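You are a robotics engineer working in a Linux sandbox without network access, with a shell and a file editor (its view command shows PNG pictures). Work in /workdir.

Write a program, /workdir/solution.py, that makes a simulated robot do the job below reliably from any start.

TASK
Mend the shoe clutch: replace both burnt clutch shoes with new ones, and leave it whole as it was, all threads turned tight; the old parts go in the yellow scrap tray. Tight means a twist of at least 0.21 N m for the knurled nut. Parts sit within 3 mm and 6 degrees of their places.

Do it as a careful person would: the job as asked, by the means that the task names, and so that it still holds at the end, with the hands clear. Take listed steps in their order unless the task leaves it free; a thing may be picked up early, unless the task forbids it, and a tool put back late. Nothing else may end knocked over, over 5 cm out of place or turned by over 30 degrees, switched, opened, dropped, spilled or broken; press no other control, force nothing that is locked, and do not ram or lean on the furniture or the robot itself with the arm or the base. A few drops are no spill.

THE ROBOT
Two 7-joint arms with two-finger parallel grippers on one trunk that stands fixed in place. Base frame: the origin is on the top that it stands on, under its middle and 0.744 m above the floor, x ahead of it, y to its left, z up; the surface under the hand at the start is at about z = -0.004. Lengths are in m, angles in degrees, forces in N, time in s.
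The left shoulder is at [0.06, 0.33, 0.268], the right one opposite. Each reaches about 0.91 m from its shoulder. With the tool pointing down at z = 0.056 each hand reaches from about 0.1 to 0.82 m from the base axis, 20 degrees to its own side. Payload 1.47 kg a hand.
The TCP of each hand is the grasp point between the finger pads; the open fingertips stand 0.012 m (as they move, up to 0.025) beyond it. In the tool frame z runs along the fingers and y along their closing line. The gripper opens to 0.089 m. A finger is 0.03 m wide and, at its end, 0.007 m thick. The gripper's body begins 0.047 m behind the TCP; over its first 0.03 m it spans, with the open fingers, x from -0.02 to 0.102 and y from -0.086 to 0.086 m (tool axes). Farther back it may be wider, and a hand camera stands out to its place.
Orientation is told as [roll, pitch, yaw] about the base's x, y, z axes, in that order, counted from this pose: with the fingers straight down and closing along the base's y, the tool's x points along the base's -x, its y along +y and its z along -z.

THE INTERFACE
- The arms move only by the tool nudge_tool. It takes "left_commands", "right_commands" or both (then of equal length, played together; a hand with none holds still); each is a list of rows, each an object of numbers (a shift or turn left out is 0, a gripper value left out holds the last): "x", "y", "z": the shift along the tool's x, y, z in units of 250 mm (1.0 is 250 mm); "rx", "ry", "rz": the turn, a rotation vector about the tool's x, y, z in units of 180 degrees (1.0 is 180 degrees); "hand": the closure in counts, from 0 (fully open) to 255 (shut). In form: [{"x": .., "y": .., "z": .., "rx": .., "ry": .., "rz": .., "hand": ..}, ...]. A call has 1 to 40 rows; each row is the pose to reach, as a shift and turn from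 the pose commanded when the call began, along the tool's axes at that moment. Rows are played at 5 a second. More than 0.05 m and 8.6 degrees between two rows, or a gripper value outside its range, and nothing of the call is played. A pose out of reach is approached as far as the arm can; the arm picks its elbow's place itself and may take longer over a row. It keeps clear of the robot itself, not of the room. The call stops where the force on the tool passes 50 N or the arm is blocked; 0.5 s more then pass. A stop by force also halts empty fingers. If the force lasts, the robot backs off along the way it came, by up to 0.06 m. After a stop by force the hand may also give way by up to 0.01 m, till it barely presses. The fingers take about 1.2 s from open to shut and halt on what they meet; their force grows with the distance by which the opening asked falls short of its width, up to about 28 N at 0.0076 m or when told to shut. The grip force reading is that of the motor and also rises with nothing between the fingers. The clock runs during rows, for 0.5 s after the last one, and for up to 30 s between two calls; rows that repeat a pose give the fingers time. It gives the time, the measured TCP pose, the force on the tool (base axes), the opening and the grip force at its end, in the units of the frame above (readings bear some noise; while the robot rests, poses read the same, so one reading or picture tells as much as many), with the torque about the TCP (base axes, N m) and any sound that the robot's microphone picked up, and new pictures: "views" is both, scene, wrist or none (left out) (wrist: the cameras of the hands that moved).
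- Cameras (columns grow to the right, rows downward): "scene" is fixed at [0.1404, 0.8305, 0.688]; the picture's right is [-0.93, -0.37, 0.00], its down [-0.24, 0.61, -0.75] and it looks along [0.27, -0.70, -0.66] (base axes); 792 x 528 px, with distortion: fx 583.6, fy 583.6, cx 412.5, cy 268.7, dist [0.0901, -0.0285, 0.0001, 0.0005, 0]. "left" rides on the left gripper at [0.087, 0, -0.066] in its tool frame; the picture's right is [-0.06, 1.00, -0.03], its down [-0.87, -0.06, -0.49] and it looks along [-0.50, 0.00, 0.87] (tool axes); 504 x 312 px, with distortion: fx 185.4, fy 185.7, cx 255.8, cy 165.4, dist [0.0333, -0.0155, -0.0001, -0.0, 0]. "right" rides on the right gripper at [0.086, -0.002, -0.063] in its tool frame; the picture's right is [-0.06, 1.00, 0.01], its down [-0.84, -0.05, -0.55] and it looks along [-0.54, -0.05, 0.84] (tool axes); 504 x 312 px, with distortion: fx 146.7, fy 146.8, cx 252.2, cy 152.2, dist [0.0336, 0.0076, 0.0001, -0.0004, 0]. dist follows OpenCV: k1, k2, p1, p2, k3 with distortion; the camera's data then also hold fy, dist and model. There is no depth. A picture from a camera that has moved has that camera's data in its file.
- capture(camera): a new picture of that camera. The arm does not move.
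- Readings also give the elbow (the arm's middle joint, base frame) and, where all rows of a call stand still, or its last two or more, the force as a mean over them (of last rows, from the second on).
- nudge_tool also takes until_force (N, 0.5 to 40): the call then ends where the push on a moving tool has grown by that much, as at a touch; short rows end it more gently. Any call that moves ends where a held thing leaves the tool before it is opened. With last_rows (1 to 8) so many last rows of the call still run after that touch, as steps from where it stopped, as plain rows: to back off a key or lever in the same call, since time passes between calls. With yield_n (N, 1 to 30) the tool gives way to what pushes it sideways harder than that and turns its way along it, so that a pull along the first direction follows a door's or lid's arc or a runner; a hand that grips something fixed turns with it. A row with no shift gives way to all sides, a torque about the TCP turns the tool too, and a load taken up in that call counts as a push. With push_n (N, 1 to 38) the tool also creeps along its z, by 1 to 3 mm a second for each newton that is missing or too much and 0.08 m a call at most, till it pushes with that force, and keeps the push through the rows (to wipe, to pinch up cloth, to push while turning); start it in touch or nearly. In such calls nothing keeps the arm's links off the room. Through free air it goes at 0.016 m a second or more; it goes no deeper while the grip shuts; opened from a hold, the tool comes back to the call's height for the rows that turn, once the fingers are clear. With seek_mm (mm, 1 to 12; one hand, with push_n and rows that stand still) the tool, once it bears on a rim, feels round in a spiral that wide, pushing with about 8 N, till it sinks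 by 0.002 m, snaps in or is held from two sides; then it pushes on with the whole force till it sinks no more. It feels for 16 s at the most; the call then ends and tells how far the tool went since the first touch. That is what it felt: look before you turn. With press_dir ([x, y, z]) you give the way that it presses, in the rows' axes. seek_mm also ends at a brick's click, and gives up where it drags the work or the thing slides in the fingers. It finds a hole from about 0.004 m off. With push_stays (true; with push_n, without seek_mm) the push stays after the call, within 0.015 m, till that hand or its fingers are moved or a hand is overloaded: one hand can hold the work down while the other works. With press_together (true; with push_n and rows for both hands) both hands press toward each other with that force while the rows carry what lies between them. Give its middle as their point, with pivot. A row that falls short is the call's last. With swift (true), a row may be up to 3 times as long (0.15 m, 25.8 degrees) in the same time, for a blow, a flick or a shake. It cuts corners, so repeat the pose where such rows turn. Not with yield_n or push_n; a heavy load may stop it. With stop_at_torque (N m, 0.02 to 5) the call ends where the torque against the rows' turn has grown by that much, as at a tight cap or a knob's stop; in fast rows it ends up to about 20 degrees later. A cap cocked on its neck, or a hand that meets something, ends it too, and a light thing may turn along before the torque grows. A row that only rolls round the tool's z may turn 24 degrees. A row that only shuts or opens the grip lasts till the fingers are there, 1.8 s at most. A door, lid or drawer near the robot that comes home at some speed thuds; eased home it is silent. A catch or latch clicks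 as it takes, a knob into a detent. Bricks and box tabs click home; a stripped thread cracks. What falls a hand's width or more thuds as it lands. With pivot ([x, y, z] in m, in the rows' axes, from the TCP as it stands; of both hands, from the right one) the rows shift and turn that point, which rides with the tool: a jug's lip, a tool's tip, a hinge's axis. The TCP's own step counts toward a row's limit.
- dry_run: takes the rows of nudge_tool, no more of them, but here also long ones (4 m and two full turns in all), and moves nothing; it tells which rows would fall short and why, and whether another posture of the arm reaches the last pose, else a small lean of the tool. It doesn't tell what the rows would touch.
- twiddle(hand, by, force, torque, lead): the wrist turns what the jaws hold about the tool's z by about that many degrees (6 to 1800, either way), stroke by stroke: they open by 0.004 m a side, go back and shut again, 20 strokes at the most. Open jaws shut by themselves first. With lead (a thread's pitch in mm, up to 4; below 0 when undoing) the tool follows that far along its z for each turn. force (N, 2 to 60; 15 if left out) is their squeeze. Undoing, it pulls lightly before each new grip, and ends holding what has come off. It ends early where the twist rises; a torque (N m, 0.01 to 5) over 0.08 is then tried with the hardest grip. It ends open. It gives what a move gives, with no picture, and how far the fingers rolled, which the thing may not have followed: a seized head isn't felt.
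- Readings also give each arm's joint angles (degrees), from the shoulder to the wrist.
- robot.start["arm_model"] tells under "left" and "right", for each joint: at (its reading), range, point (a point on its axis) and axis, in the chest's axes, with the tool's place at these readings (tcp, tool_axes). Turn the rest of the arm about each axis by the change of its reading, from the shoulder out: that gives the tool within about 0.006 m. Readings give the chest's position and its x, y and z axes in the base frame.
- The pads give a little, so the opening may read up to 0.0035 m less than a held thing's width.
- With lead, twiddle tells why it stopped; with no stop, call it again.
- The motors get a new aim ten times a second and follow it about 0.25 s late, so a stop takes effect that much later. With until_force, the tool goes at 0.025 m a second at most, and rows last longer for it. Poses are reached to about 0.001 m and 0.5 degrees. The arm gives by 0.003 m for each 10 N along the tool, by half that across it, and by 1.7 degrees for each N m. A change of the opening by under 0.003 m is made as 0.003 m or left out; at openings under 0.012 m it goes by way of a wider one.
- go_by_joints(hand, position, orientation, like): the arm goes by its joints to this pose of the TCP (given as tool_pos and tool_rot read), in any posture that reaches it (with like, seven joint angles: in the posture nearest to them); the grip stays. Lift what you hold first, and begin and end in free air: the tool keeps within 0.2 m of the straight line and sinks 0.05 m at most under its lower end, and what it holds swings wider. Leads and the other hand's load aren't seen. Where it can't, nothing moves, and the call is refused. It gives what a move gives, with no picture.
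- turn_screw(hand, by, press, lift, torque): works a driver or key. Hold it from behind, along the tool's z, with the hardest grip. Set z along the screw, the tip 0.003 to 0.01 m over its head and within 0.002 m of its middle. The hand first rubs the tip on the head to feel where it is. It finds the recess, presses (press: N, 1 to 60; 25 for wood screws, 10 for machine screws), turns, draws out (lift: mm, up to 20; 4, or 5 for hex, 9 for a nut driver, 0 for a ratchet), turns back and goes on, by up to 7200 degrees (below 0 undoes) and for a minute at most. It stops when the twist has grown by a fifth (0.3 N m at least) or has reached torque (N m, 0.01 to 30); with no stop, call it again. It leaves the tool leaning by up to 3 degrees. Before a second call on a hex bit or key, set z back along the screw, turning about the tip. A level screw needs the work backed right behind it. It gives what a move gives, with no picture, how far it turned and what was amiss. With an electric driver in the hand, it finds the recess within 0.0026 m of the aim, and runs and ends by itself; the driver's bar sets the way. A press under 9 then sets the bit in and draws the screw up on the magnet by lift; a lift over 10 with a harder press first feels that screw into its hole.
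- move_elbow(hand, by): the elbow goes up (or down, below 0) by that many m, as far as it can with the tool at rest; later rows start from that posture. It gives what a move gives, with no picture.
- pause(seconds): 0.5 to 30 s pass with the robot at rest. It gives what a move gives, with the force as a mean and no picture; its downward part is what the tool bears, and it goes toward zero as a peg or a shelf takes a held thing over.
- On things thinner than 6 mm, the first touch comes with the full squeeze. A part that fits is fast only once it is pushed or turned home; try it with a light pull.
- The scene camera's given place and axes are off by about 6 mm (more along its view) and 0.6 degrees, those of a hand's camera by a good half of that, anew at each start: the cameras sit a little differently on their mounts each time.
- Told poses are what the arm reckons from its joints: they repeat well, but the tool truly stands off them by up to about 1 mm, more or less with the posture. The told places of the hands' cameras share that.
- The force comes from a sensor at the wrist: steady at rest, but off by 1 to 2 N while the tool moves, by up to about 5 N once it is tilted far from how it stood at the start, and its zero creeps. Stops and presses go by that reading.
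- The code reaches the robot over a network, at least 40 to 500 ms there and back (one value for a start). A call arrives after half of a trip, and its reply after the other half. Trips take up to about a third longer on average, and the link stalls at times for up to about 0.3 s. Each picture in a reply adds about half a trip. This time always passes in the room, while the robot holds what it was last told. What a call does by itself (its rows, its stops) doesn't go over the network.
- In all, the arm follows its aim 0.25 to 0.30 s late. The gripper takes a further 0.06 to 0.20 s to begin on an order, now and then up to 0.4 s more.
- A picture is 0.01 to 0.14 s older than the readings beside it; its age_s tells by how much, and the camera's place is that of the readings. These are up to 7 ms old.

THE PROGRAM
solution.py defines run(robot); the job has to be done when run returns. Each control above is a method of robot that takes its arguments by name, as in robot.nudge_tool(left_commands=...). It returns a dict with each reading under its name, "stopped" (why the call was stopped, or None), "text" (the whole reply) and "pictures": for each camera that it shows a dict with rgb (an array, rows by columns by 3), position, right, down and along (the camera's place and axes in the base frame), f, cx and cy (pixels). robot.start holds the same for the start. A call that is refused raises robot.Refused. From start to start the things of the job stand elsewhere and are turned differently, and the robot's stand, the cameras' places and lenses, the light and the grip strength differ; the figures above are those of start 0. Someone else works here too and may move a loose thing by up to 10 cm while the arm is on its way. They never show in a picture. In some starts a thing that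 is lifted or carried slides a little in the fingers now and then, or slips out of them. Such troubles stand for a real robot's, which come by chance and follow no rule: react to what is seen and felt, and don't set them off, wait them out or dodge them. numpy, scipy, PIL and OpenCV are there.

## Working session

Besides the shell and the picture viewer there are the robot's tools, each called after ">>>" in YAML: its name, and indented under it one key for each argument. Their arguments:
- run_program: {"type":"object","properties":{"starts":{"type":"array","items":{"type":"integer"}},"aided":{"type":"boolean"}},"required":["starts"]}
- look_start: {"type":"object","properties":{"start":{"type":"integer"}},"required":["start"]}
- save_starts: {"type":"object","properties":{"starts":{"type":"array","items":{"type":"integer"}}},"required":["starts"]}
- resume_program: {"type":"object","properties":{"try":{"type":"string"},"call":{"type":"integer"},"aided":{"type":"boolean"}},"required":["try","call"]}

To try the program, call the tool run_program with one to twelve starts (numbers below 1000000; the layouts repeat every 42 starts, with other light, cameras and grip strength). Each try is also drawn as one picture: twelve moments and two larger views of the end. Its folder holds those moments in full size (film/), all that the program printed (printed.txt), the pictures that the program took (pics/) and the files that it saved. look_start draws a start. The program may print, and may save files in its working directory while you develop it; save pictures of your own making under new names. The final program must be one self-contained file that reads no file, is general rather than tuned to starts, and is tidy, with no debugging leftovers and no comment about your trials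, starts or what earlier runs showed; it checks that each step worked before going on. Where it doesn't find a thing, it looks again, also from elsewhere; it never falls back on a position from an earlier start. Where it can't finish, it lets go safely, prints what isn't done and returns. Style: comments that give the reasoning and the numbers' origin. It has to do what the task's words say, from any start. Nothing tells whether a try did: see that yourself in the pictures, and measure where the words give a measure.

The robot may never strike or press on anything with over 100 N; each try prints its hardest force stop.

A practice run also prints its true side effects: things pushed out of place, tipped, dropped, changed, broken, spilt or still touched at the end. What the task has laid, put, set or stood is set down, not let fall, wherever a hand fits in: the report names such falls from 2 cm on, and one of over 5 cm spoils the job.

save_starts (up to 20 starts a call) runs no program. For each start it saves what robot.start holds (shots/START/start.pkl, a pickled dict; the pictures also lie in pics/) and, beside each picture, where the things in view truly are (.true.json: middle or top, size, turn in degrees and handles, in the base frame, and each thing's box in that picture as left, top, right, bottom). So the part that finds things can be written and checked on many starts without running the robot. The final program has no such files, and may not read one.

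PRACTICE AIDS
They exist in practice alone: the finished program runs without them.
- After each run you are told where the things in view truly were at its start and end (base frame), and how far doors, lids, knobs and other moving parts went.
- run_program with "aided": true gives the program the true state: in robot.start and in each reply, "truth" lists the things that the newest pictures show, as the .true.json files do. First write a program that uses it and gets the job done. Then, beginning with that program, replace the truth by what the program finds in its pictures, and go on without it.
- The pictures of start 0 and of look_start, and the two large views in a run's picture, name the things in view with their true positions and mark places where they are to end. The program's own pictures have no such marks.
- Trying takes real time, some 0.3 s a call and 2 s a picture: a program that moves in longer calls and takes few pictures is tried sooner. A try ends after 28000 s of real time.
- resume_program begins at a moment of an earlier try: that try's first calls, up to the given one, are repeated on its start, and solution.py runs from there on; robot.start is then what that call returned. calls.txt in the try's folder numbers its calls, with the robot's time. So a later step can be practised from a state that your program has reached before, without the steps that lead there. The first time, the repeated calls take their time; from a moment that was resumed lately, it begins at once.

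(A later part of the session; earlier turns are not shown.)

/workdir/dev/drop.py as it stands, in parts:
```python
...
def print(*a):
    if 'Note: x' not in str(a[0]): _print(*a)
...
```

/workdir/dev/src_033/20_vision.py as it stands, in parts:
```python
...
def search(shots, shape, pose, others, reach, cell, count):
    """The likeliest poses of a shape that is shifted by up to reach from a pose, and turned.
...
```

```bash
cd /workdir && cat dev/src/00_head.py dev/src/10_shapes.py
```

```text
"""Mend the shoe clutch: swap its two burnt shoes for new ones and build it up again.

The clutch is a stack on an upright shaft, in the order of the leaflet: three shoes on
pins, a side plate, a drum and a knurled nut. The robot takes the stack apart, lays the
burnt shoes in the scrap tray, fits the new ones and puts everything back. Each move is
done by the arm that has more room for it.

Every thing is found by matching a model of its edges to the pictures. Every way of an
arm is checked against these models before it is taken, and the last stretch toward any
contact is felt. A part is looked for afresh before each grip, and measured in the fingers
before it is fitted, since things may be moved and may slide.

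Lengths are in mm, angles in degrees, forces in N; poses are 4 x 4 matrices.
"""
import copy
import functools
import itertools
from collections import namedtuple

import cv2
import numpy as np
from numpy.linalg import inv, norm
from scipy.sparse.csgraph import dijkstra
from scipy.spatial.distance import cdist
from scipy.spatial.transform import Rotation

CHANCE = np.random.default_rng(0)


class Trouble(Exception):
    """A step that did not work, even after looking and trying again."""


class Slip(Trouble):
    """The jaws have lost what they held."""


# ----------------------------------------------------------------------------- geometry

DOWN = np.diag([-1.0, 1.0, -1.0, 1.0])  # the tool's axes at roll = pitch = yaw = 0


def wrap(angle, period=360):
    return (angle + period / 2) % period - period / 2


def turn(axis, angle):
    """Rotation matrices about axis 0, 1 or 2, for one angle or an array of them."""
    angle = np.radians(angle)
    i, j = (axis + 1) % 3, (axis + 2) % 3
    matrix = np.zeros(np.shape(angle) + (3, 3))
    matrix[..., axis, axis] = 1
    matrix[..., i, i] = matrix[..., j, j] = np.cos(angle)
    matrix[..., j, i] = np.sin(angle)
    matrix[..., i, j] = -np.sin(angle)
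    return matrix


def frame(x=0.0, y=0.0, z=0.0, yaw=0.0, pitch=0.0, roll=0.0):
    pose = np.eye(4)
    pose[:3, :3] = turn(2, yaw) @ turn(1, pitch) @ turn(0, roll)
    pose[:3, 3] = x, y, z
    return pose


def change(six):
    """The pose given by a shift and a rotation vector."""
    pose = frame(*six[:3])
    pose[:3, :3] = cv2.Rodrigues(np.radians(np.asarray(six[3:], float)))[0]
    return pose


def nudged(pose, six):
    """A pose shifted, and turned about its own origin, along the base's axes; or many such."""
    six = np.asarray(six, float)
    poses = np.tile(pose, six.shape[:-1] + (1, 1))
    poses[..., :3, :3] = Rotation.from_rotvec(six[..., 3:], degrees=True).as_matrix() @ pose[:3, :3]
    poses[..., :3, 3] += six[..., :3]
    return poses


def difference(a, b):
    """Shift and rotation vector that lead from pose a to pose b, in a's axes."""
    step = inv(a) @ b
    return np.r_[step[:3, 3], Rotation.from_matrix(step[:3, :3]).as_rotvec(degrees=True)]


def apply(pose, points):
    """Carry points (n x 3) along with a pose, or with each of a stack of poses."""
    return points @ np.swapaxes(pose[..., :3, :3], -1, -2) + pose[..., None, :3, 3]


def raised(pose, height):
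    return frame(z=height) @ pose


def heading(pose):
    return np.degrees(np.arctan2(pose[1, 0], pose[0, 0]))


def tilt(pose):
    return np.degrees(np.arccos(np.clip(pose[2, 2], -1, 1)))


def levelled(pose):
    return frame(*pose[:3, 3], heading(pose))


def apart(a, b):
    """Level distance between two poses."""
    return norm(a[:2, 3] - b[:2, 3])


def alike(a, b, distance, angle):
    six = difference(a, b)
    return norm(six[:3]) < distance and norm(six[3:]) < angle


def polar(radius, angle, z=0.0):
    return np.array([radius * np.cos(np.radians(angle)), radius * np.sin(np.radians(angle)), z])


def both_ways(limit, step):
    return np.arange(-limit, limit + step / 2, step)


def unit(vectors):
    return vectors / np.maximum(norm(vectors, axis=-1, keepdims=True), 1e-9)


# ------------------------------------------------------------------------------- shapes

class Solid:
    """A prism between two heights, over a rectangle (half sides) grown by a radius.

    It may be bored out, cut down to a sector (half angle) and set at a pose of its own.
    """

    def __init__(self, low, high, radius=0, half=(0, 0), bore=0, sector=0, at=np.eye(4)):
        self.low, self.high, self.radius, self.half = low, high, radius, half
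        self.bore, self.sector, self.at, self.inward = bore, sector, at, inv(at)

    def _distance(self, points):
        x, y, z = points[..., 0], np.abs(points[..., 1]), points[..., 2]
        dx, dy = np.abs(x) - self.half[0], y - self.half[1]
        core = np.hypot(np.maximum(dx, 0), np.maximum(dy, 0)) + np.minimum(np.maximum(dx, dy), 0)
        side = core - self.radius
        if self.bore:
            side = np.maximum(side, self.bore - core)
        if self.sector:
            cos, sin, _ = polar(1, self.sector)
            side = np.maximum(side, y * cos - x * sin)
        up = np.maximum(self.low - z, z - self.high)
        inside = np.minimum(np.maximum(side, up), 0)
        return np.hypot(np.maximum(side, 0), np.maximum(up, 0)) + inside

    def distance(self, points):
        """Distance of points from the surface, below 0 inside."""
        return self._distance(apply(self.inward, points))

    def hides(self, points, eye):
        """Which points lie behind this solid: their rays are sampled inside its bounding box."""
        points = apply(self.inward, points)
        rays = apply(self.inward, eye[None]) - points
        wide, deep = self.half[0] + self.radius, self.half[1] + self.radius
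        box = np.array([[[-wide, -deep, self.low]], [[wide, deep, self.high]]])
        cuts = (box - points) / np.where(rays == 0, 1e-9, rays)
        enter, leave = cuts.min(0).max(1).clip(0, 1), cuts.max(0).min(1).clip(0, 1)
        hit = leave > enter + 1e-4
        if hit.any():
            steps = np.linspace(enter[hit], leave[hit], 14)[1:-1, :, None]
            hit[hit] = (self._distance(points[hit] + steps * rays[hit]) < -0.3).any(0)
        return hit

    def flanks(self, eye):
        """The two lines along which a round solid turns out of sight."""
        x, y, _ = apply(self.inward, eye[None])[0]
        toward = np.degrees(np.arctan2(y, x))
        aside = np.degrees(np.arccos(self.radius / max(np.hypot(x, y), self.radius)))
        ends = [[polar(self.radius, angle, z) for z in (self.low, self.high)]
                for angle in (toward - aside, toward + aside)]
        return np.vstack([line(*apply(self.at, np.array(pair))) for pair in ends])


def line(a, b, step=2.0):
    """A straight edge as rows of a point and a direction, short of its blurred corners."""
    a, b = np.asarray(a, float), np.asarray(b, float)
    along = unit(b - a)
    points = np.linspace(a + 1.5 * along, b - 1.5 * along, max(2, int(norm(b - a) / step)))
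    return np.hstack([points, np.tile(along, (len(points), 1))])


def arc(radius, z, start=0, end=360, centre=(0, 0, 0), step=2.0):
    """A level round edge as rows of a point and a direction."""
    count = max(2, int(np.radians(abs(end - start)) * radius / step))
    angles = start + (end - start) * (np.arange(count) + 0.5) / count
    return np.array([np.r_[polar(radius, a, z) + centre, polar(1, a + 90)] for a in angles])


def outline(corners, step=2.0):
    return np.vstack([line(corners[i - 1], corners[i], step) for i in range(len(corners))])


def rectangle(x, y, z):
    return np.array([[x, y, z], [-x, y, z], [-x, -y, z], [x, -y, z]], float)


def rounded_rectangle(x, y, radius, z):
    centres, edges = rectangle(x, y, 0), []
    for i, centre in enumerate(centres):
        out = polar(radius, 90 * i, z)
        edges += [arc(radius, z, 90 * i, 90 * i + 90, centre, 4),
                  line(centres[i - 1] + out, centre + out, 4)]
    return np.vstack(edges)


class Shape:
    """What a thing fills (solids and round rods) and the edges that a picture shows of it.

    It looks the same again when it is turned by its period.
    """

    def __init__(self, solids=(), rods=(), edges=(), period=360):
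        self.solids, self.rods, self.period = [*solids, *rods], rods, period
        self.edges = np.vstack([np.empty((0, 6)), *edges])
        self.radius = norm(self.edges[:, :2], axis=1).max(initial=0)
        # One edge point in each 10 mm cube: not even the shaft can pass between them.
        self.points = self.edges[np.unique(self.edges[:, :3] // 10, True, axis=0)[1], :3]

    def distance(self, pose, points):
        local = apply(inv(pose), points)
        return np.min([solid.distance(local) for solid in self.solids], axis=0)

    def hides(self, pose, points, eye):
        local = apply(inv(pose), np.vstack([points, eye]))
        return np.any([solid.hides(local[:-1], local[-1]) for solid in self.solids], axis=0)


class Balls:
    """A rough shape: rows of (x, y, z, radius) in the base frame, whatever the pose."""

    def __init__(self, balls):
        self.centres, self.radii = balls[:, :3], balls[:, 3]

    def distance(self, pose, points):
        gaps = cdist(points.reshape(-1, 3), self.centres) - self.radii
        return gaps.min(1, initial=1e6).reshape(points.shape[:-1])

    def hides(self, pose, points, eye):
        along = unit(points - eye) @ (self.centres - eye).T
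        aside = ((self.centres - eye) ** 2).sum(1) - along ** 2
        before = (along > 0) & (along < norm(points - eye, axis=1)[:, None])
        return (before & (aside < self.radii ** 2)).any(1)


# The sizes below are those of the parts, as measured with the jaws and the hand camera.
# Each shape has its origin under its middle, at the height of its foot.
PIN_CIRCLE = 38.5                  # radius on which all six pins stand
PIVOT_PIN, STOP_PIN = -40, 30      # angles of a shoe's tall and short pin from its middle
SHOE_MIDDLE = 35                   # from the shaft to the middle of a seated shoe
SLOTS = (0, 120, 240)              # angles of the three shoes on the hub
HUB_TOP, PIVOT_TOP, SHAFT_TOP = 34, 60.5, 96
PLATE_SEAT, DRUM_SEAT, NUT_SEAT = 54, 35.7, 83.3
PITCH, THREAD = 1.25, 7.7          # rise of the nut in one turn, and till it comes off
TRAY_FLOOR, TRAY_RIM = 4, 28


def shoe_shape(lining):
    """A ring sector with two holes, and a lining that reaches out to that radius."""
    inner, outer, end, lined, top = 26, 49, 52, 35, 20
    axis, edges = np.array([-SHOE_MIDDLE, 0, 0]), []

    def point(radius, angle, z):
        return polar(radius, angle, z) + axis

    for z in (0, top):
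        edges += [arc(4.3, z, centre=point(PIN_CIRCLE, angle, 0), step=1.7)
                  for angle in (PIVOT_PIN, STOP_PIN)]
        edges += [arc(inner, z, 3 - end, end - 3, axis), arc(lining, z, -30, 30, axis)]
        for side in (1, -1):
            edges += [line(point(inner, side * end, z), point(outer, side * end, z)),
                      arc(outer, z, side * (lined + 3), side * (end - 2), axis)]
    edges += [line(point(radius, side * angle, 0), point(radius, side * angle, top))
              for radius, angle in ((inner, end), (outer, end), (lining, lined)) for side in (1, -1)]
    if lining > outer + 3:  # only a thick lining stands apart from the shoe's own rim
        edges.append(arc(outer, top, -lined, lined, axis))
    return Shape([Solid(0, top, outer, bore=inner, sector=end, at=frame(*axis)),
                  Solid(0, top, lining, bore=outer - 3, sector=lined, at=frame(*axis))],
                 edges=edges)


def hub_shape():
    """The disc with the shaft, and a tall and a short pin for each shoe."""
    rods = [Solid(HUB_TOP, 70, 7.5), Solid(70, SHAFT_TOP, 6.25)]
    edges = [arc(51.8, HUB_TOP, step=4), arc(5.8, SHAFT_TOP)]
    for slot, (angle, top) in itertools.product(SLOTS, ((PIVOT_PIN, PIVOT_TOP), (STOP_PIN, 48))):
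        centre = polar(PIN_CIRCLE, slot + angle)
        rods.append(Solid(HUB_TOP, top, 3.7, at=frame(*centre)))
        edges.append(arc(2.5, top, centre=centre))
    return Shape([Solid(HUB_TOP - 6, HUB_TOP, 52), Solid(11, HUB_TOP, 25)], rods, edges, 120)


def base_shape():
    """The square green plate with its four hexagon bolts."""
    bolts = [outline([corner + polar(5.75, 30 + 60 * i) for i in range(6)])
             for corner in rectangle(55, 55, 15.7)]
    heads = [Solid(0, 15.7, 5, at=frame(*corner)) for corner in rectangle(55, 55, 0)]
    return Shape([Solid(0, 11.2, half=(65, 65))] + heads,
                 edges=[outline(rectangle(64.9, 64.9, z), 4) for z in (0, 11.2)] + bolts, period=180)


def leaflet_shape():
    """A board that leans back from the front edge of its flat foot."""
    board = frame(y=-96.5, roll=-30)
    face = apply(board, np.array([[210, 0, 2], [-210, 0, 2], [-210, 0, 306], [210, 0, 306]]))
    return Shape([Solid(0, 306, half=(210, 2), at=board @ frame(y=2)), Solid(0, 3, half=(210, 96))],
                 edges=[outline(face, 8), outline(rectangle(210, 96, 3), 8)])


NEW_SHOE, BURNT_SHOE = SHOES = shoe_shape(54), shoe_shape(51)
SHOE_RING = Shape([Solid(HUB_TOP, PLATE_SEAT, 54, bore=26)])
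HUB, BASE, LEAFLET = hub_shape(), base_shape(), leaflet_shape()
PLATE = Shape([Solid(0, 3, 47.5)], [Solid(3, 12.5, 17)],
              [arc(47.5, 2.9, step=3), arc(16.9, 12.3, step=3), arc(8.5, 12.3)]
              + [arc(4.5, 2.9, centre=polar(PIN_CIRCLE, slot + PIVOT_PIN), step=1.2)
                 for slot in SLOTS], period=120)
DRUM = Shape([], [Solid(0, 33.9, 57.9), Solid(33.9, 47.6, 16)],
             [arc(57.7, 33.9, step=4), arc(57.9, 0.5, step=6), arc(15.8, 47.6, step=3)]
             + [arc(11.05, 33.9, centre=polar(39, 60 * i), step=3) for i in range(6)], period=60)
NUT = Shape([], [Solid(0, 12.8, 14.6)], [arc(14.1, 13), arc(14.5, 0.7), arc(6.2, 13, step=1.5)], 1)
TRAY = Shape([Solid(0, TRAY_FLOOR, 12, (63, 48)), Solid(0, TRAY_RIM, 12, (63, 48), bore=7)],
             edges=[rounded_rectangle(63, 48, 12, z) for z in (1, TRAY_RIM)], period=180)
PARTS = (HUB, *SHOES, PLATE, DRUM, NUT, TRAY)  # these may show in new places as the job goes on
SMALL = (*PARTS, BASE, SHOE_RING)

# The ways in which a shoe may come to lie when it has fallen.
FLAT, UPSIDE_DOWN = frame(), frame(z=20, roll=180)
ON_BACK, ON_ENDS = frame(-10, 0, 18, pitch=90), frame(10, 0, 19, pitch=-90)
LIES = (FLAT, UPSIDE_DOWN, ON_ENDS, ON_BACK)

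OPEN = 88.9  # the jaws' full opening


def fingertips(gap):
    """How far the tips stand beyond the TCP: 12 mm when open, and they swing on 55 mm links."""
    return 12 + np.sqrt(55 ** 2 - (gap / 2 - 9) ** 2) - np.sqrt(55 ** 2 - (OPEN / 2 - 9) ** 2)


@functools.lru_cache(maxsize=None)
def hand_shape(gap):
    """The hand in its tool frame; its edges are those of the pads that face the camera."""
    tip, wide = fingertips(gap) - 1.5, 14.8  # the tips are rounded, so they look a little short
    solids, edges = [Solid(-200, -90, 25, (15, 30)), Solid(-90, -47, half=(20, 45))], []
    for side in (1, -1):
        face, back = side * gap / 2, side * (gap / 2 + 7.5)
        for low, high, half in ((42, 0, (wide, 3.75)), (50, 10, (12, 8)), (100, 42, (20, 22))):
            solids.append(Solid(tip - low, tip - high, half=half, at=frame(y=face + side * half[1])))
        edges += [line((x, y, tip - length), (x, y, tip))
                  for x, y, length in ((wide, face, 28), (-wide, face, 28), (wide, back, 16))]
        edges += [line((wide - 3, face, tip), (3 - wide, face, tip)),
                  line((wide, face + side, tip), (wide, back - side, tip), 1)]
    return Shape(solids, edges=edges)


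class Thing:
    """A shape at the pose where it was last seen or left; seated if it is part of the clutch."""

    def __init__(self, name, shape, pose=np.eye(4), seated=False):
        self.name, self.shape, self.pose, self.seated = name, shape, pose, seated

    def seen_at(self, pose):
        """Take a new pose: of the turns that look alike, the one nearest to the last known."""
        turned = heading(inv(self.pose) @ pose) if tilt(pose) < 45 else 0
        self.pose = pose @ frame(yaw=wrap(turned, self.shape.period) - turned)

    def distance(self, points):
        return self.shape.distance(self.pose, points)
```

```bash
cd /workdir && cat > dev/un.py <<'E'
"""the strokes of undo_nut in all runs: pull at the end of each, height"""
import sys,re,glob,numpy as np
def vec(s): return np.array([float(x) for x in s.split()])
for d in sorted(set(x for a in sys.argv[1:] for x in glob.glob('/workdir/runs/'+a))):
    rows=[]
    for l in open(d+'/notes.txt'):
        l = re.sub(r' +', ' ', l.strip()).replace('[ ', '[').replace(' ]', ']')
        if 'REACH nut' in l: rows.append(('R',))
        elif 'reached True nut' in l: rows.append(('G',))
        elif 'REACH' in l or 'in hand' in l: rows.append(('X',))
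        elif ' play ' in l:
            v=[vec(x) for x in re.findall(r'\[([-\d. e]+)\]', l)][1:]
            rows.append(('P',v[0],v[1],float(re.search(r'-> z ([-\d.]+)',l)[1]),float(re.search(r'gap ([-\d.]+)',l)[1]),'until' in l,'STOP' in l))
    i=0
    while i<len(rows):
        if rows[i][0]=='G' and rows[i+1][0]=='P' and rows[i+1][1][5]<-20:
            j=i-1; pre=[]
            while rows[j][0]!='R':
                if rows[j][0]=='P': pre.insert(0,rows[j])
                j-=1
            f0=pre[-1][2][2]; z0=pre[-1][3]
            s=' pre '+' '.join('%.1f'%p[2][2] for p in pre)+' | st %d:'%rows[i+1][1][5]; j=i+1; op=[]
            while j<len(rows) and rows[j][0]=='P':
                r=rows[j]
                if r[1][5]<-20: s+=' %.1f'%r[2][2]; zl=r[3]
                elif r[1][5]>20: op.append(r[2][2])
                elif r[5]: s+=' [feel%s]'%('S' if r[6] else ''); 
                j+=1
            print(d.split('/')[-1][:14],s,'| open %.1f±%.1f'%(np.mean(op),np.std(op)),'dz %.1f'%(zl-z0))
        i+=1
E
python3 dev/un.py '033_*' '032_start102*'
```

```text
032_start1025  pre -0.2 -0.1 0.0 0.1 | st -175: -6.1 -5.7 -5.8 -5.7 -3.3 -3.7 -2.9 -3.4 -3.1 -2.7 -3.4 -4.5 -0.7 [feel] [feel] | open -0.1±0.1 dz 9.1
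032_start1026  pre 0.7 0.2 0.0 -0.1 1.2 | st -175: -1.5 -5.9 -5.3 -5.8 -5.8 -5.9 -6.0 -4.4 -5.2 -5.5 -3.7 -5.3 -0.5 [feel] [feel] | open 0.1±0.2 dz 9.8
032_start1027  pre 0.1 -0.1 0.0 -0.3 | st -175: -6.2 -7.0 -6.5 -6.5 -6.2 -6.7 -6.5 -5.1 -6.6 -6.6 -6.2 -6.3 -0.8 [feel] [feel] | open -0.0±0.3 dz 9.8
032_start1028  pre -0.1 -0.1 -0.5 0.1 | st -175: -4.7 -4.0 -4.7 -2.5 -4.4 -4.4 -4.5 -4.7 -2.4 -4.7 -4.3 -4.0 -0.5 [feel] [feel] | open -0.1±0.1 dz 9.7
032_start1029  pre 0.1 0.1 0.2 0.8 0.0 | st -175: -1.8 [feelS] -5.3 -5.2 -4.4 -4.0 -5.5 -4.2 -3.9 -4.5 -3.6 -4.9 -3.7 -0.4 [feel] [feel] | open 0.2±0.1 dz 8.7
032_start1029  pre -0.5 -0.6 -0.4 | st -175: -6.1 -2.1 [feel] [feel] | open -0.6±0.0 dz 3.6
032_start1029  pre -0.3 -0.5 1.7 1.0 | st -175: -5.5 -1.0 [feel] [feel] | open -0.3±0.0 dz 4.8
033_start1037  pre -0.3 -0.5 0.2 0.1 | st -175: -5.5 -5.3 -4.9 -4.7 -4.7 -7.5 -5.5 -5.8 -5.1 -5.3 -5.4 -4.4 -0.2 [feel] [feel] | open -0.0±0.2 dz 9.8
033_start1037  pre -0.1 -0.3 1.2 1.1 | st -175: -3.4 -3.2 -3.9 -3.4 -4.1 -3.6 -3.5 -3.9 -3.6 -4.2 -3.5 -3.3 -0.9 [feel] [feel] | open -0.1±0.1 dz 9.6
033_start1037  pre 0.1 0.1 1.9 1.1 | st -175: -3.9 -4.5 -1.6 -4.2 -4.9 -1.6 -4.1 -1.8 -4.1 -1.4 -4.8 -6.0 -0.6 [feel] [feel] | open 0.1±0.2 dz 9.8
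033_start1038  pre 0.2 0.1 0.0 2.1 0.9 | st -175: -5.8 -5.7 -6.6 -6.4 -6.1 -7.0 -6.4 -5.1 -6.2 -6.1 -4.3 -7.2 -0.6 [feel] [feel] | open -0.1±0.2 dz 9.6
033_start1038  pre 0.2 0.4 1.1 0.7 | st -175: -3.8 -1.7 [feelS] -3.7 -4.6 -5.1 -1.8 -4.5 -2.1 -3.9 -4.3 -5.1 -5.1 -0.6 [feel] [feel] | open 0.2±0.2 dz 11.1
033_start1038  pre 0.4 0.2 1.6 2.5 | st -175: -2.3 -4.3 -4.5 -3.3 -3.4 -3.1 -3.8 -3.8 -3.0 -3.3 -3.6 -3.4 0.0 5.4 [feel] [feel] | open 0.4±0.2 dz 13.9
033_start1039  pre 0.2 0.1 0.3 0.3 | st -175: -5.7 -3.2 -4.3 -4.3 -6.0 -4.8 -2.4 -4.7 -4.4 -4.4 -4.9 -4.2 -0.6 [feel] [feel] | open 0.1±0.1 dz 10.1
033_start1040  pre -0.5 0.0 0.0 1.0 | st -175: -5.7 -6.2 -6.4 -5.7 -6.1 -5.8 -6.0 -5.4 -6.0 -5.7 -5.9 -5.9 -0.4 [feel] [feel] | open 0.1±0.1 dz 10.1
033_start1040  pre 0.7 0.8 3.0 1.5 | st -175: -1.5 -1.3 -4.1 -3.3 -3.1 -3.1 -2.2 -1.4 -3.0 -1.4 -3.2 -1.3 0.1 [feel] [feel] | open 0.6±0.1 dz 12.1
033_start1040  pre 0.8 0.8 3.0 3.6 | st -175: -3.4 -2.0 -0.1 -2.0 -2.6 -0.1 -1.6 -2.4 -2.3 -2.0 -2.3 -1.9 0.2 2.0 [feelS] 2.4 [feelS] -0.8 -0.5 [feel] | open 0.8±0.1 dz 13.4
033_start1041  pre 0.3 0.2 0.3 0.6 | st -175: -4.8 -4.3 -4.1 -2.8 -3.6 -3.8 -3.6 -3.7 -3.3 -3.2 -2.5 -2.0 -0.1 [feel] [feel] | open 0.4±0.1 dz 9.6
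033_start1041  pre 0.1 0.1 1.4 1.1 | st -175: 3.4 [feelS] -3.5 -5.9 -5.8 -3.9 -7.1 -6.3 -6.4 -4.8 -6.5 -6.4 -6.9 0.2 [feel] [feel] | open -0.0±0.1 dz 11.2
033_start1041  pre 0.2 0.2 1.2 -0.1 | st -175: 1.6 [feelS] -7.3 -6.0 -6.4 -6.9 -6.1 -7.2 -7.3 -8.1 -6.1 -7.7 -7.0 0.1 [feel] [feel] | open -0.1±0.1 dz 12.7
033_start1042  pre 0.4 0.3 0.3 0.5 0.0 | st -175: -4.6 -4.6 -6.1 -6.0 -6.0 -6.1 -6.6 -6.1 -6.2 -5.9 -9.2 -6.8 -0.3 [feel] [feel] | open -0.1±0.1 dz 9.9
033_start1042  pre 0.5 0.6 1.6 3.1 | st -175: -3.0 -4.3 -2.3 -2.0 -5.5 -2.4 -5.1 -3.4 -2.7 -4.5 -2.3 -1.8 3.2 [feel] [feel] | open 0.5±0.2 dz 13.6
033_start1042  pre 0.8 0.8 1.5 3.4 | st -175: -1.3 -3.0 -2.6 -2.6 -3.1 -3.1 -5.1 -2.8 -2.0 -3.9 -2.3 -1.9 0.6 2.4 [feelS] -0.2 -0.1 0.2 -0.5 -0.2 0.0 0.6 0.3 1.2 [feel] [feel] [feel] | open 0.6±0.2 dz 16.6
033_start1043  pre -0.2 0.0 0.1 0.1 | st -175: -5.3 -6.2 -5.5 -6.2 -4.4 -5.8 -6.3 -5.1 -5.2 -5.9 -6.0 -6.0 -0.8 [feel] [feel] | open -0.2±0.2 dz 8.6
033_start1043  pre 0.2 0.2 0.4 | st -175: -4.0 -5.2 -5.4 -5.7 -5.2 -5.4 -5.6 -4.8 -5.3 -5.5 -5.2 -5.1 0.0 [feel] [feel] | open 0.3±0.2 dz 9.5
033_start1043  pre 1.0 0.8 1.8 3.2 | st -175: 0.9 [feelS] -5.8 -4.8 -4.1 -4.2 -4.0 -4.4 -2.7 -3.3 -2.6 -4.9 -2.7 0.3 0.5 -0.8 0.0 -1.0 -0.7 0.0 -0.8 -0.1 -0.8 [feel] | open 0.6±0.2 dz 15.5
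033_start1044  pre 0.0 -0.2 0.2 0.4 | st -175: -4.9 -5.5 -5.9 -2.9 -4.2 -3.9 -4.6 -6.1 -4.6 -5.5 -5.4 -4.4 -0.5 [feel] [feel] | open -0.1±0.1 dz 10.0
033_start1044  pre -0.1 0.2 1.5 2.2 | st -175: -3.8 -6.3 -4.3 -5.3 -4.6 -4.4 -5.6 -4.1 -7.3 -4.7 -7.0 -4.5 -0.1 [feel] [feel] | open -0.1±0.1 dz 10.5
033_start1044  pre -0.2 0.0 0.0 | st -175: -1.8 [feelS] -1.2 [feelS] -6.1 -5.4 -4.8 -5.3 -5.0 -6.1 -5.1 -5.2 -5.4 -5.0 -0.1 [feel] [feel] | open -0.1±0.1 dz 12.1
033_start1045  pre -0.1 -0.1 -0.4 -0.3 | st -175: -5.5 -4.1 -5.8 -6.2 -5.8 -6.0 -5.8 -5.0 -4.8 -5.6 -5.7 -4.3 -0.8 [feel] [feel] | open -0.3±0.2 dz 9.8
033_start1045  pre -0.5 -0.7 1.5 0.4 | st -175: 1.2 [feelS] -6.8 -6.6 -7.2 -6.2 -6.5 -7.1 -6.0 -3.7 -5.4 -4.7 -5.6 -0.5 [feel] [feel] | open -0.1±0.2 dz 11.1
033_start1045  pre 0.0 0.6 1.7 0.9 | st -175: 1.9 [feelS] -5.7 -7.6 -6.4 -4.8 -6.3 -6.5 -6.4 -3.9 -4.0 -4.7 -7.1 0.6 [feel] [feel] | open 0.3±0.2 dz 12.9
033_start1046  pre 0.3 0.2 0.4 0.5 | st -175: -5.5 -5.2 -6.5 -6.3 -6.1 -5.4 -5.0 -4.5 -4.7 -4.7 -5.8 -6.4 -0.7 [feel] [feel] | open -0.0±0.1 dz 9.2
033_start1046  pre -0.5 -0.4 0.3 -0.3 | st -175: -6.5 -5.8 -6.4 -6.4 -5.2 -4.8 -6.4 -6.0 -5.8 -5.9 -6.0 -5.0 -1.5 [feel] [feel] | open -0.5±0.1 dz 12.5
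033_start1046  pre -0.3 -0.5 -0.1 | st -175: -3.8 -4.8 -4.7 -3.4 -4.4 -3.6 -3.8 -5.7 -3.8 -3.9 -4.0 -4.1 -1.4 [feel] [feel] | open -0.5±0.1 dz 11.8
033_start1047  pre 0.2 0.2 0.4 0.8 | st -175: -4.8 -4.7 -4.5 -6.1 -5.1 -5.1 -5.1 -5.3 -6.0 -5.0 -4.7 -5.5 -0.5 [feel] [feel] | open 0.1±0.1 dz 11.4
033_start1047  pre 0.0 0.3 1.0 0.7 | st -175: -3.5 -3.4 -3.8 -3.7 -3.0 -3.6 -3.5 -5.6 -4.4 -5.0 -1.9 -2.7 -1.1 [feel] [feel] | open 0.2±0.2 dz 12.7
033_start1047  pre 0.7 0.8 2.5 2.6 | st -175: -2.8 -3.2 -3.2 -3.7 -1.2 -3.3 -0.8 -3.1 -3.7 -2.6 -1.3 -4.0 0.6 [feel] [feel] | open 0.8±0.2 dz 9.4
033_start1048  pre 0.2 0.1 0.3 1.6 | st -175: -0.8 [feelS] -5.3 -4.1 -4.6 -5.1 -3.9 -4.4 -4.6 -3.7 -4.5 -4.3 -3.9 -0.7 [feel] [feel] | open 0.2±0.1 dz 9.6
033_start1048  pre -0.1 0.1 1.6 0.2 | st -175: -4.7 -3.9 -4.0 -1.6 [feelS] -3.0 -2.9 -3.9 -3.5 -1.9 [feelS] -5.2 -5.5 -4.9 -1.5 [feel] [feel] | open -0.0±0.1 dz 11.7
033_start1048  pre -0.2 -0.1 2.5 -0.5 | st -175: -0.9 [feelS] -3.7 -3.3 -3.1 -3.7 -3.8 -3.9 -3.7 -3.9 -3.5 -3.1 -3.2 -0.2 [feel] [feel] | open -0.1±0.2 dz 10.8
```

```bash
cd /workdir && cat dev/src/20_vision.py
```

```text
# ------------------------------------------------------------------------------- vision

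def told_camera(picture):
    """The camera's pose as its picture tells it: x to the right, y down, z along the view."""
    pose = frame(*np.asarray(picture["position"]) * 1000)
    axes = np.array([picture["right"], picture["down"], picture["along"]]).T
    pose[:3, :3] = Rotation.from_matrix(axes).as_matrix()
    return pose


def sample(image, pixels, how=cv2.INTER_LINEAR):
    """The image's values at a two-dimensional array of pixel places; 0 outside."""
    return cv2.remap(image, pixels.astype(np.float32), None, how)


def edge_field(image, floor):
    """Each pixel's edge as (cos, sin) of twice its normal's angle, 0 where the image is flat.

    Twice the angle makes light-to-dark and dark-to-light alike, and all steps well over the
    floor count alike, so a match depends on neither the light nor the background.
    """
    dx, dy = cv2.Scharr(image, -1, 1, 0) / 32, cv2.Scharr(image, -1, 0, 1) / 32
    xx, yy, xy = (dx * dx).sum(2), (dy * dy).sum(2), (dx * dy).sum(2)
    return np.dstack([xx - yy, 2 * xy]) / (xx + yy + np.float32(floor ** 2))[..., None]


def doubled(normals):
    x, y = normals[..., 0], normals[..., 1]
    return np.stack([x * x - y * y, 2 * x * y], -1)


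class Shot:
    """A picture with its camera, and the parts of the robot that stood in its view."""

    def __init__(self, picture, robot_parts, arm=None):
        self.data, self.told, self.robot_parts = picture, told_camera(picture), robot_parts
        self.arm, self.hand = arm, arm and arm.hand()
        self.image = cv2.GaussianBlur(np.asarray(picture["rgb"], np.float32), (0, 0), 0.6)
        # Most of a picture is flat, so its lower slopes tell its grain.
        slopes = norm(cv2.Scharr(self.image, -1, 1, 0) / 32, axis=2)
        self.grain = max(0.8, float(np.percentile(slopes[self.image.max(2) < 250], 40)))
        self.mask = np.ones(self.image.shape[:2], np.float32)  # 0 where edges do not count

    @property
    def camera(self):
        return self.told @ self.arm.camera_error if self.arm else self.told

    def field(self):
        return edge_field(self.image, 2.5 * self.grain)

    def blind_to(self, things):
        """The same picture without the parts among these things, lest one pass for another."""
        blind, known = copy.copy(self), np.zeros_like(self.field)
        for thing in (thing for thing in things if thing.shape in PARTS):
            pixels, normals = self.trace(self.edges(thing.shape, thing.pose, things)[0], thing.pose)
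            for (u, v), direction in zip(pixels, doubled(normals)):
                cv2.circle(known, (round(u), round(v)), 2, direction.tolist(), cv2.FILLED)
        blind.mask = np.float32((unit(self.field) * known).sum(2) < 0.3)  # crossing edges stay
        blind.field = self.field * blind.mask[..., None]
        return blind

    def project(self, points):
        """Pixel places of points; those far out of view land far outside the picture."""
        x, y, z = np.moveaxis(apply(inv(self.camera), points), -1, 0)
        z = np.maximum(z, np.hypot(x, y) / 2.4 + 1e-6)  # the lens model holds no farther out
        x, y = x / z, y / z
        k1, k2, p1, p2, k3 = self.data.get("dist", np.zeros(5))
        r = x * x + y * y
        limit = np.minimum(r, 1.6 * (self.image.shape[1] / 2 / self.data["f"]) ** 2)
        gain = 1 + limit * (k1 + limit * (k2 + limit * k3))
        u = x * gain + 2 * p1 * x * y + p2 * (r + 2 * x * x)
        v = y * gain + 2 * p2 * x * y + p1 * (r + 2 * y * y)
        fx, fy = self.data["f"], self.data.get("fy", self.data["f"])
        return np.stack([fx * u + self.data["cx"], fy * v + self.data["cy"]], -1)

    def sees(self, points, things, but=None):
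        """Which points are in the picture and hidden by neither the things nor the robot."""
        pixels = self.project(points)
        seen = ((pixels > 3) & (pixels < np.array(self.image.shape[1::-1]) - 4)).all(1)
        for thing in [*things, *(part for part in self.robot_parts if part.shape is not but)]:
            if seen.any():
                seen[seen] = ~thing.shape.hides(thing.pose, points[seen], self.camera[:3, 3])
        return seen

    def edges(self, shape, pose, others):
        """The edges of a shape that show, and their share of those that face the camera."""
        eye = (inv(pose) @ self.camera)[:3, 3]
        edges = np.vstack([shape.edges] + [rod.flanks(eye) for rod in shape.rods])
        end_on = np.abs((unit(eye - edges[:, :3]) * edges[:, 3:]).sum(1)) > 0.93
        edges = edges[~end_on & ~shape.hides(np.eye(4), edges[:, :3], eye)]
        seen = self.sees(apply(pose, edges[:, :3]), others, but=shape)
        return edges[seen], seen.sum() / max(len(seen), 1)

    def trace(self, edges, pose):
        """Pixel places and normals of edges, at one pose or at a stack of poses."""
        pixels = self.project(apply(pose, edges[:, :3]))
        along = unit(self.project(apply(pose, edges[:, :3] + 0.1 * edges[:, 3:])) - pixels)
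        return pixels, np.stack([along[..., 1], -along[..., 0]], -1)

    def agreement(self, edges, poses, blur=0.0):
        """How well edges lie on the picture's at each pose: near 0 by chance, at most 1."""
        if len(edges) < 8:
            return np.zeros(len(poses))
        field = cv2.GaussianBlur(self.field, (0, 0), blur) if blur else self.field
        pixels, normals = self.trace(edges, np.asarray(poses))
        return (sample(field, pixels) * doubled(normals)).sum(2).mean(1)

    def match(self, edges, pose, width):
        """For each edge point the picture's edge nearby: its place, its normal and a weight."""
        pixels, normals = self.trace(edges, pose)
        offsets = np.arange(-width - 1, width + 1.01, 0.25)
        across = pixels[:, None] + offsets[:, None] * normals[:, None]
        along = (normals[:, ::-1] * [-1, 1])[:, None]
        profile = sum(sample(self.image, across + a * along, cv2.INTER_CUBIC)
                      for a in (-0.8, 0, 0.8)) / 3
        slope, offsets = norm(profile[:, 4:] - profile[:, :-4], axis=2), offsets[3:-3]
        before, here, after = slope[:, :-2], slope[:, 1:-1], slope[:, 2:]
        peaks = np.where((here >= before) & (here > after), here, 0)
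        best = (np.sqrt(peaks) * np.exp(-0.5 * (offsets / width) ** 2)).argmax(1)
        at = np.arange(len(best)), best
        bend = np.minimum(before[at] - 2 * here[at] + after[at], -1e-6)
        offset = offsets[best] + np.clip(0.125 * (before[at] - after[at]) / bend, -0.2, 0.2)
        weight = np.sqrt(np.clip((peaks[at] / self.grain - 1.8) / 8, 0, 1))
        return pixels + offset[:, None] * normals, normals, weight

    def colour(self, points, things=()):
        """The middle colour of those points that show, as logarithms, or None."""
        points = points[self.sees(points, things)]
        if len(points) < 3:
            return None
        return np.log(np.median(sample(self.image, self.project(points)[None])[0], axis=0) + 4)


# A shape as one picture shows it: place gives its pose from some unknowns; others may hide it.
View = namedtuple("View", "shot shape place others")


def scan(views, *values):
    """Of all combinations of values for the unknowns, the one that suits the pictures best."""
    trials = np.array(list(itertools.product(*values)), float)
    score = np.zeros(len(trials))
    for shot, shape, place, others in views:
        edges, share = shot.edges(shape, place(np.zeros(len(values))), others)
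        score += share * shot.agreement(edges, [place(trial) for trial in trials], blur=1.2)
    return trials[score.argmax()] * score.any()


def sweep(shots, shape, pose, others, shifts, lifts, yaws):
    """The pose on a grid round a rough guess that suits the pictures best."""
    views = [View(shot, shape, lambda values: pose @ frame(*values), others) for shot in shots]
    return pose @ frame(*scan(views, shifts, shifts, lifts, yaws))


def fit(views, spread, widths=(4, 2.5, 1.5), first=0):
    """Find the unknowns that lay the shapes' edges on the pictures' edges.

    spread tells how far each unknown may lie from 0. The search for edges begins at the first
    guess and narrows through the widths (pixels), and stray edges count less and less.
    """
    spread = np.asarray(spread, float)
    unknowns = first + np.zeros(len(spread))
    for width in widths:
        matches = []
        for shot, shape, place, others in views:
            edges, _ = shot.edges(shape, place(unknowns), others)
            if len(edges):
                matches.append((shot, place, edges[:, :3],
                                *shot.match(edges, place(unknowns), width)))
        if not matches:
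            break

        def misses(values):
            return np.concatenate([
                weight * ((shot.project(apply(place(values), points)) - found) * normals).sum(1)
                for shot, place, points, found, normals, weight in matches])

        miss = misses(unknowns)
        slopes = np.stack([(misses(unknowns + 0.01 * one) - miss) / 0.01
                           for one in np.eye(len(spread))], 1)
        step = np.zeros(len(spread))
        for scale in width * np.array([1, 0.6, 0.4, 0.3, 0.25, 0.25]):
            trust = 1 / (1 + ((miss + slopes @ step) / scale) ** 2)
            step = np.linalg.solve(slopes.T @ (slopes * trust[:, None]) + np.diag(spread ** -2),
                                   -slopes.T @ (trust * miss) - unknowns / spread ** 2)
        unknowns = unknowns + step
    return unknowns


# How far a first guess may be off: shifts and turns.
LYING = (6, 6, 0.3, 0.02, 0.02, 8)
ROCKING = (6, 6, 0.3, 8, 8, 8)
LEVEL = (6, 6, 6, 0.02, 0.02, 8)
LEANING = (6, 6, 8, 14, 14, 8)
GRIPPED = (1, 0.3, 1.5, 0.5, 3, 3)  # in the tool's axes: the pads allow little across them
BOLTED = (1.5, 1.5, 0.3, 0.02, 0.02, 0.7)
CAMERA_SPREAD = (3.5, 3.5, 4, 0.35, 0.35, 0.35)


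def refine(shots, shape, pose, others, spread=LYING, widths=(4, 2.5, 1.5)):
    """The pose near a first guess at which a shape fits the pictures best."""
    place = functools.partial(nudged, pose)
    return place(fit([View(shot, shape, place, others) for shot in shots], spread, widths))


def tumble(shots, shape, pose, others):
    """The same for a rough guess at a shape that leans any way: random trials close in on it."""
    middle, scatter = np.zeros(6), np.diag(LEANING) ** 2
    for blur in (3, 2.5, 2, 1.5, 1.2, 1):
        trials, score = CHANCE.multivariate_normal(middle, scatter, 400), 0
        for shot in shots:
            edges, share = shot.edges(shape, nudged(pose, middle), others)
            score = score + share * shot.agreement(edges[::2], nudged(pose, trials), blur)
        best = trials[np.argsort(-score)[:25]]
        middle, scatter = best.mean(0), 1.3 * np.cov(best.T)
    return nudged(pose, middle)


def evidence(shots, shape, pose, others):
    """How surely the pictures show a shape at a pose; less so where most of it is hidden."""
    score = seen = 0
    for shot in shots:
        edges, share = shot.edges(shape, pose, others)
        score, seen = score + share ** 2 * shot.agreement(edges, [pose])[0], seen + share ** 2
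    return score / max(seen, 0.45 * np.sqrt(len(shots)))


def search(shots, shape, pose, others, reach, cell, count):
    """The likeliest poses of a shape that is shifted by up to reach from a pose, and turned.

    Each picture is redrawn as a map at the heights of the shape's upper level edges. There
    those edges have their true form wherever the shape lies, so one correlation for each yaw
    tries all places.
    """
    centre = pose[:3, 3]
    xs, ys = (middle + np.arange(-reach - shape.radius, reach + shape.radius, cell)
              for middle in centre[:2])
    grid = np.stack([*np.meshgrid(xs, ys), np.full((len(ys), len(xs)), centre[2])], -1)
    upper = np.hstack([part @ pose[:3, :3].T for part in np.hsplit(shape.edges, 2)])
    upper = upper[(upper[:, 2] > upper[:, 2].min(initial=0) + 2) & (np.abs(upper[:, 5]) < 0.7)]
    # Each direction counts alike, or any long seam would pass for a long thing.
    upper[:, 3:] /= np.sqrt(((upper[:, 3:] @ upper[:, 3:].T) ** 4).sum(1, keepdims=True))
    layers = []
    for storey in np.unique(upper[:, 2] // 7):
        edges = upper[upper[:, 2] // 7 == storey]
        level = edges[:, 2].mean()
        field, views = np.zeros(grid.shape[:2] + (2,), np.float32), np.float32(1)
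        coarse = grid[2::5, 2::5] + [0, 0, level]
        for shot in shots:
            pixels = shot.project(grid + [0, 0, level])
            shown = shot.sees(coarse.reshape(-1, 3), others).reshape(coarse.shape[:2])
            inside = cv2.resize(np.float32(shown), grid.shape[1::-1])
            inside *= sample(np.ones_like(shot.mask), pixels)
            scale = norm(np.gradient(pixels, axis=0), axis=2)[inside > 0]  # pixels to a cell
            if scale.size:
                scale = float(np.median(scale))
                image = sample(cv2.GaussianBlur(shot.image, (0, 0), 0.4 * scale), pixels)
                inside = cv2.erode(inside, np.ones((5, 5)))[..., None]
                counts = inside * sample(shot.mask, pixels)[..., None]
                field += edge_field(image, 3 * shot.grain * scale) * counts
                views = views + inside
        layers.append((cv2.GaussianBlur(field / np.sqrt(views), (0, 0), 0.8), edges))
    half = int(norm(upper[:, :2], axis=1).max() / cell) + 2
    best, best_yaw = np.full(grid.shape[:2], -np.inf, np.float32), np.zeros(grid.shape[:2])
    for yaw in np.arange(0, shape.period, np.degrees(1.5 * cell / shape.radius)):
        score = 0
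        for field, edges in layers:
            cells = np.round(edges[:, :3] @ turn(2, yaw).T / cell).astype(int) + half
            pattern = np.zeros((2 * half + 1, 2 * half + 1, 2), np.float32)
            np.add.at(pattern, (cells[:, 1], cells[:, 0]),
                      doubled(edges[:, 3:] @ turn(2, yaw + 90).T))
            score = score + sum(
                cv2.filter2D(field[..., i], -1, pattern[..., i], borderType=cv2.BORDER_CONSTANT)
                for i in (0, 1))
        best_yaw[score > best] = yaw
        best = np.maximum(best, score)
    rows, columns = np.nonzero(best >= cv2.dilate(best, np.ones((7, 7))))
    order = np.argsort(-best[rows, columns])[:count]
    return [nudged(pose, [*grid[r, c] - centre, 0, 0, best_yaw[r, c]])
            for r, c in zip(rows[order], columns[order])]


def rank(shots, shape, guesses, others, **how):
    """The guesses refined, as (evidence, pose), the surest first."""
    poses = [refine(shots, shape, guess, others, **how) for guess in guesses]
    return sorted(((evidence(shots, shape, pose, others), pose) for pose in poses),
                  key=lambda pair: -pair[0])
```

```bash
cd /workdir && tail -n 32 runs/033_start1042/notes.txt | sed 's/  */ /g; s/\[ /[/g; s/ \]/]/g' | cut -c1-200; echo; tail -n 12 runs/033_start1039/notes.txt | sed 's/  */ /g; s/\[ /[/g; s/ \]/]/g' | cut -c1-200; grep -n "^def " dev/t.py
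```

```text
[656] t=1542.4 play right 3 [0. 0. 0. 0. 0. 0.] 42 {} -> z 117.20 gap 41.50 F [0.9 -0.5 0.7] T -0.02 j7 -78.40 
[657] t=1545.5 play right 12 [0. 0. 2. 0. 0. 175.] None {} -> z 115.40 gap 41.50 F [1. -0.6 0.9] T -0.03 j7 86.80 
[658] t=1547.5 play right 3 [0. 0. 0. 0. 0. 0.] 20 {} -> z 115.40 gap 29.50 F [0.4 -3.1 1.3] T -0.04 j7 86.80 
[659] t=1550.6 play right 12 [0. 0. -2.61 0. 0. -175.] None {} -> z 117.30 gap 29.50 F [4.4 -5.7 0.6] T -0.02 j7 -78.60 
[660] t=1552.8 play right 3 [0. 0. 0. 0. 0. 0.] 42 {} -> z 117.30 gap 41.80 F [1. -0.5 0.9] T -0.03 j7 -78.60 
[661] t=1555.9 play right 12 [0. 0. 2. 0. 0. 175.] None {} -> z 115.90 gap 41.80 F [1.1 -0.5 1.] T -0.03 j7 86.60 
[662] t=1557.8 play right 3 [0. 0. 0. 0. 0. 0.] 20 {} -> z 115.60 gap 30.10 F [-0.3 -3.3 1.8] T -0.03 j7 86.60 
[663] t=1560.9 play right 12 [0. 0. -2.61 0. 0. -175.] None {} -> z 118.70 gap 30.10 F [3.4 -4.3 0.3] T -0.04 j7 -78.60 
[664] t=1563.0 play right 3 [0. 0. 0. 0. 0. 0.] 42 {} -> z 118.60 gap 41.80 F [0.6 -0.8 0.9] T -0.03 j7 -78.60 
[665] t=1566.2 play right 12 [0. 0. 2. 0. 0. 175.] None {} -> z 116.70 gap 41.80 F [1. -0.5 0.9] T -0.02 j7 87.00 
[666] t=1568.1 play right 3 [0. 0. 0. 0. 0. 0.] 20 {} -> z 116.30 gap 29.50 F [0.1 -3.5 2.] T -0.05 j7 87.00 
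[667] t=1570.0 nudge_tool stopped in row 5 (right hand): the held thing left the tool; the commanded pose is now the measured one
[667] t=1570.0 play right 12 [0. 0. -2.61 0. 0. -175.] None {} -> z 119.80 gap 20.10 F [1.2 -0.5 1.2] T -0.04 j7 11.30 STOP
[668] t=1571.1 play right 2 [0.01 0.01 -6. 0. -0. 0.] None {'until_force': 5} -> z 125.70 gap 20.10 F [0.9 -0.3 0.4] T -0.04 j7 11.20 
[670] t=1574.5 play right 3 [0. 0. 0. 0. 0. 0.] 42 {} -> z 146.90 gap 41.80 F [0.9 -0.5 0.5] T -0.04 j7 10.70 
[671] t=1576.7 play right 7 [0.06 0.06 -33.59 0. -0. 0.] None {'until_force': 10} -> z 180.50 gap 41.80 F [1.4 -0.2 0.5] T -0.03 j7 10.00 
[675] t=1582.7 track tray True [-0.73 0.25 -0. 0.21] ev 0.86 | true-est [0.45 -1.47 0.33] yaw 0.0 tilt 0
[675] t=1582.7 track burnt shoe True [0.32 -0.35 0. 0.09] ev 0.69 | true-est [2.17 0.03 0.33] yaw -0.1 tilt 0
[675] t=1582.7 track burnt shoe True [-0.32 0.24 0. -0.11] ev 0.71 | true-est [-1.22 0.23 0.33] yaw 0.3 tilt 0
[679] t=1591.9 track tray True [-1.23 1.82 -0. -0.46] ev 0.89 | true-est [2.21 -0.15 0.33] yaw 0.5 tilt 0
[679] t=1591.9 track burnt shoe True [0.1 0.12 0. -0.13] ev 0.70 | true-est [2.26 0.16 0.33] yaw 0.0 tilt 0
[679] t=1591.9 track burnt shoe True [-0.22 -0.18 0. 0.06] ev 0.70 | true-est [-1.01 0.42 0.33] yaw 0.3 tilt 0
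[696] t=1623.7 track tray True [2.94 0.78 0. 0.35] ev 0.91
[696] t=1623.7 track burnt shoe True [-0.48 -1.8 0. 1.97] ev 0.64 | true-est [1.91 -1.66 0.33] yaw -2.0 tilt 0
[696] t=1623.7 track burnt shoe True [0.07 2.21 0. -0.74] ev 0.67 | true-est [-0.97 -1.8 0.33] yaw 1.0 tilt 0
[704] t=1644.7 track tray True [0.33 -2.85 -0. -0.08] ev 0.84 | true-est [0.28 -3.52 0.33] yaw 0.2 tilt 0
[704] t=1644.7 track burnt shoe True [0.11 1.18 -0. -1.58] ev 0.70 | true-est [1.89 -0.48 0.33] yaw -0.4 tilt 0
[704] t=1644.7 track burnt shoe True [0.36 -1.52 -0. 0.43] ev 0.73 | true-est [-1.38 -0.29 0.33] yaw 0.6 tilt 0
[705] t=1648.4 play left 3 [0. 0. 0. 0. 0. 0.] 96.50 {} -> z 400.30 gap 86.80 F [1.2 0.5 0.] T -0.01 j7 0.00 
[706] t=1650.1 play right 3 [0. 0. 0. 0. 0. 0.] 51.80 {} -> z 160.50 gap 52.10 F [0.7 -0.6 0.5] T -0.04 j7 -153.20 
[707] t=1651.4 play right 2 [2.59 -0. -9.66 -0. -0. -0.] None {'until_force': 10} -> z 170.90 gap 52.10 F [1.1 -0.4 0.3] T -0.03 j7 -153.10 
[707] t=1651.4 cpu 63 s

[151] t=376.2 track new shoe False [0. 0. 0. -0.] ev 0.34 | true-est [-0.28 -0.67 0.1] yaw -0.1 tilt 0
[152] t=377.8 play right 2 [0.38 0.3 0.94 -0.22 -1.4 0.09] None {} -> z 82.70 gap 29.60 F [0.1 -0.1 -0.3] T 0.02 j7 150.40 
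[152] t=377.8 BROUGHT [124. 110.45 -4.79] -100.00 tilt 0.00
[153] t=382.1 play right 19 [1.6 -0.25 65.6 -0. -0. 0.] None {'until_force': 5} -> z 22.50 gap 29.60 F [0.3 -0.3 0.5] T 0.02 j7 151.90 STOP
[153] t=382.1 lower nut True [-0.05 0.1 1.3 0.1 0.06 -0.11] | true-est [-0.09 0.53 -1.52] yaw 0.1 tilt 1
[154] t=383.8 play right 3 [0. 0. 0. 0. 0. 0.] 42 {} -> z 22.40 gap 41.60 F [0.3 -0.4 0.5] T 0.02 j7 151.90 
[155] t=387.2 play right 13 [-1.5 -0. -61.23 0. 0. 0.] None {'until_force': 10} -> z 83.90 gap 41.60 F [0. -0.1 0.3] T 0.01 j7 151.40 
[156] t=387.2 track nut True [-0.79 0.08 0. -0.] ev 0.81 | true-est [-0.22 -0.21 -0.21] yaw 0.0 tilt 0
[157] t=391.5 play left 3 [0. 0. 0. 0. 0. 0.] 98.80 {} -> z 399.90 gap 88.80 F [-0.2 0. 0.2] T -0.01 j7 -0.30 
[158] t=393.2 play right 3 [0. 0. 0. 0. 0. 0.] 51.60 {} -> z 83.60 gap 51.60 F [0.2 -0.1 0.2] T 0.01 j7 151.40 
[159] t=397.6 play right 16 [-2.23 0.16 -91.06 0. 0. 0.] None {'until_force': 10} -> z 175.30 gap 51.60 F [0.3 0.3 0.4] T 0.02 j7 150.90 
[159] t=397.6 cpu 91 s
27:def names(R): return ['own','level']+[t.name for t in R.things]+['A.own','A.level']+['A.'+t.name for t in R.things if t.shape not in SMALL]
28:def tight(R,q,lim=14): return {n:round(float(v)) for n,v in zip(names(R),R.around(np.atleast_2d(q)).min(0)) if v<lim}
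29:def topview(b,out='s1.png',c=None,half=400):
40:def job(n,cls=Sim):
47:def why(b,thing,grips,pose=None,lim=1,top=12):
57:def quick(n):
```

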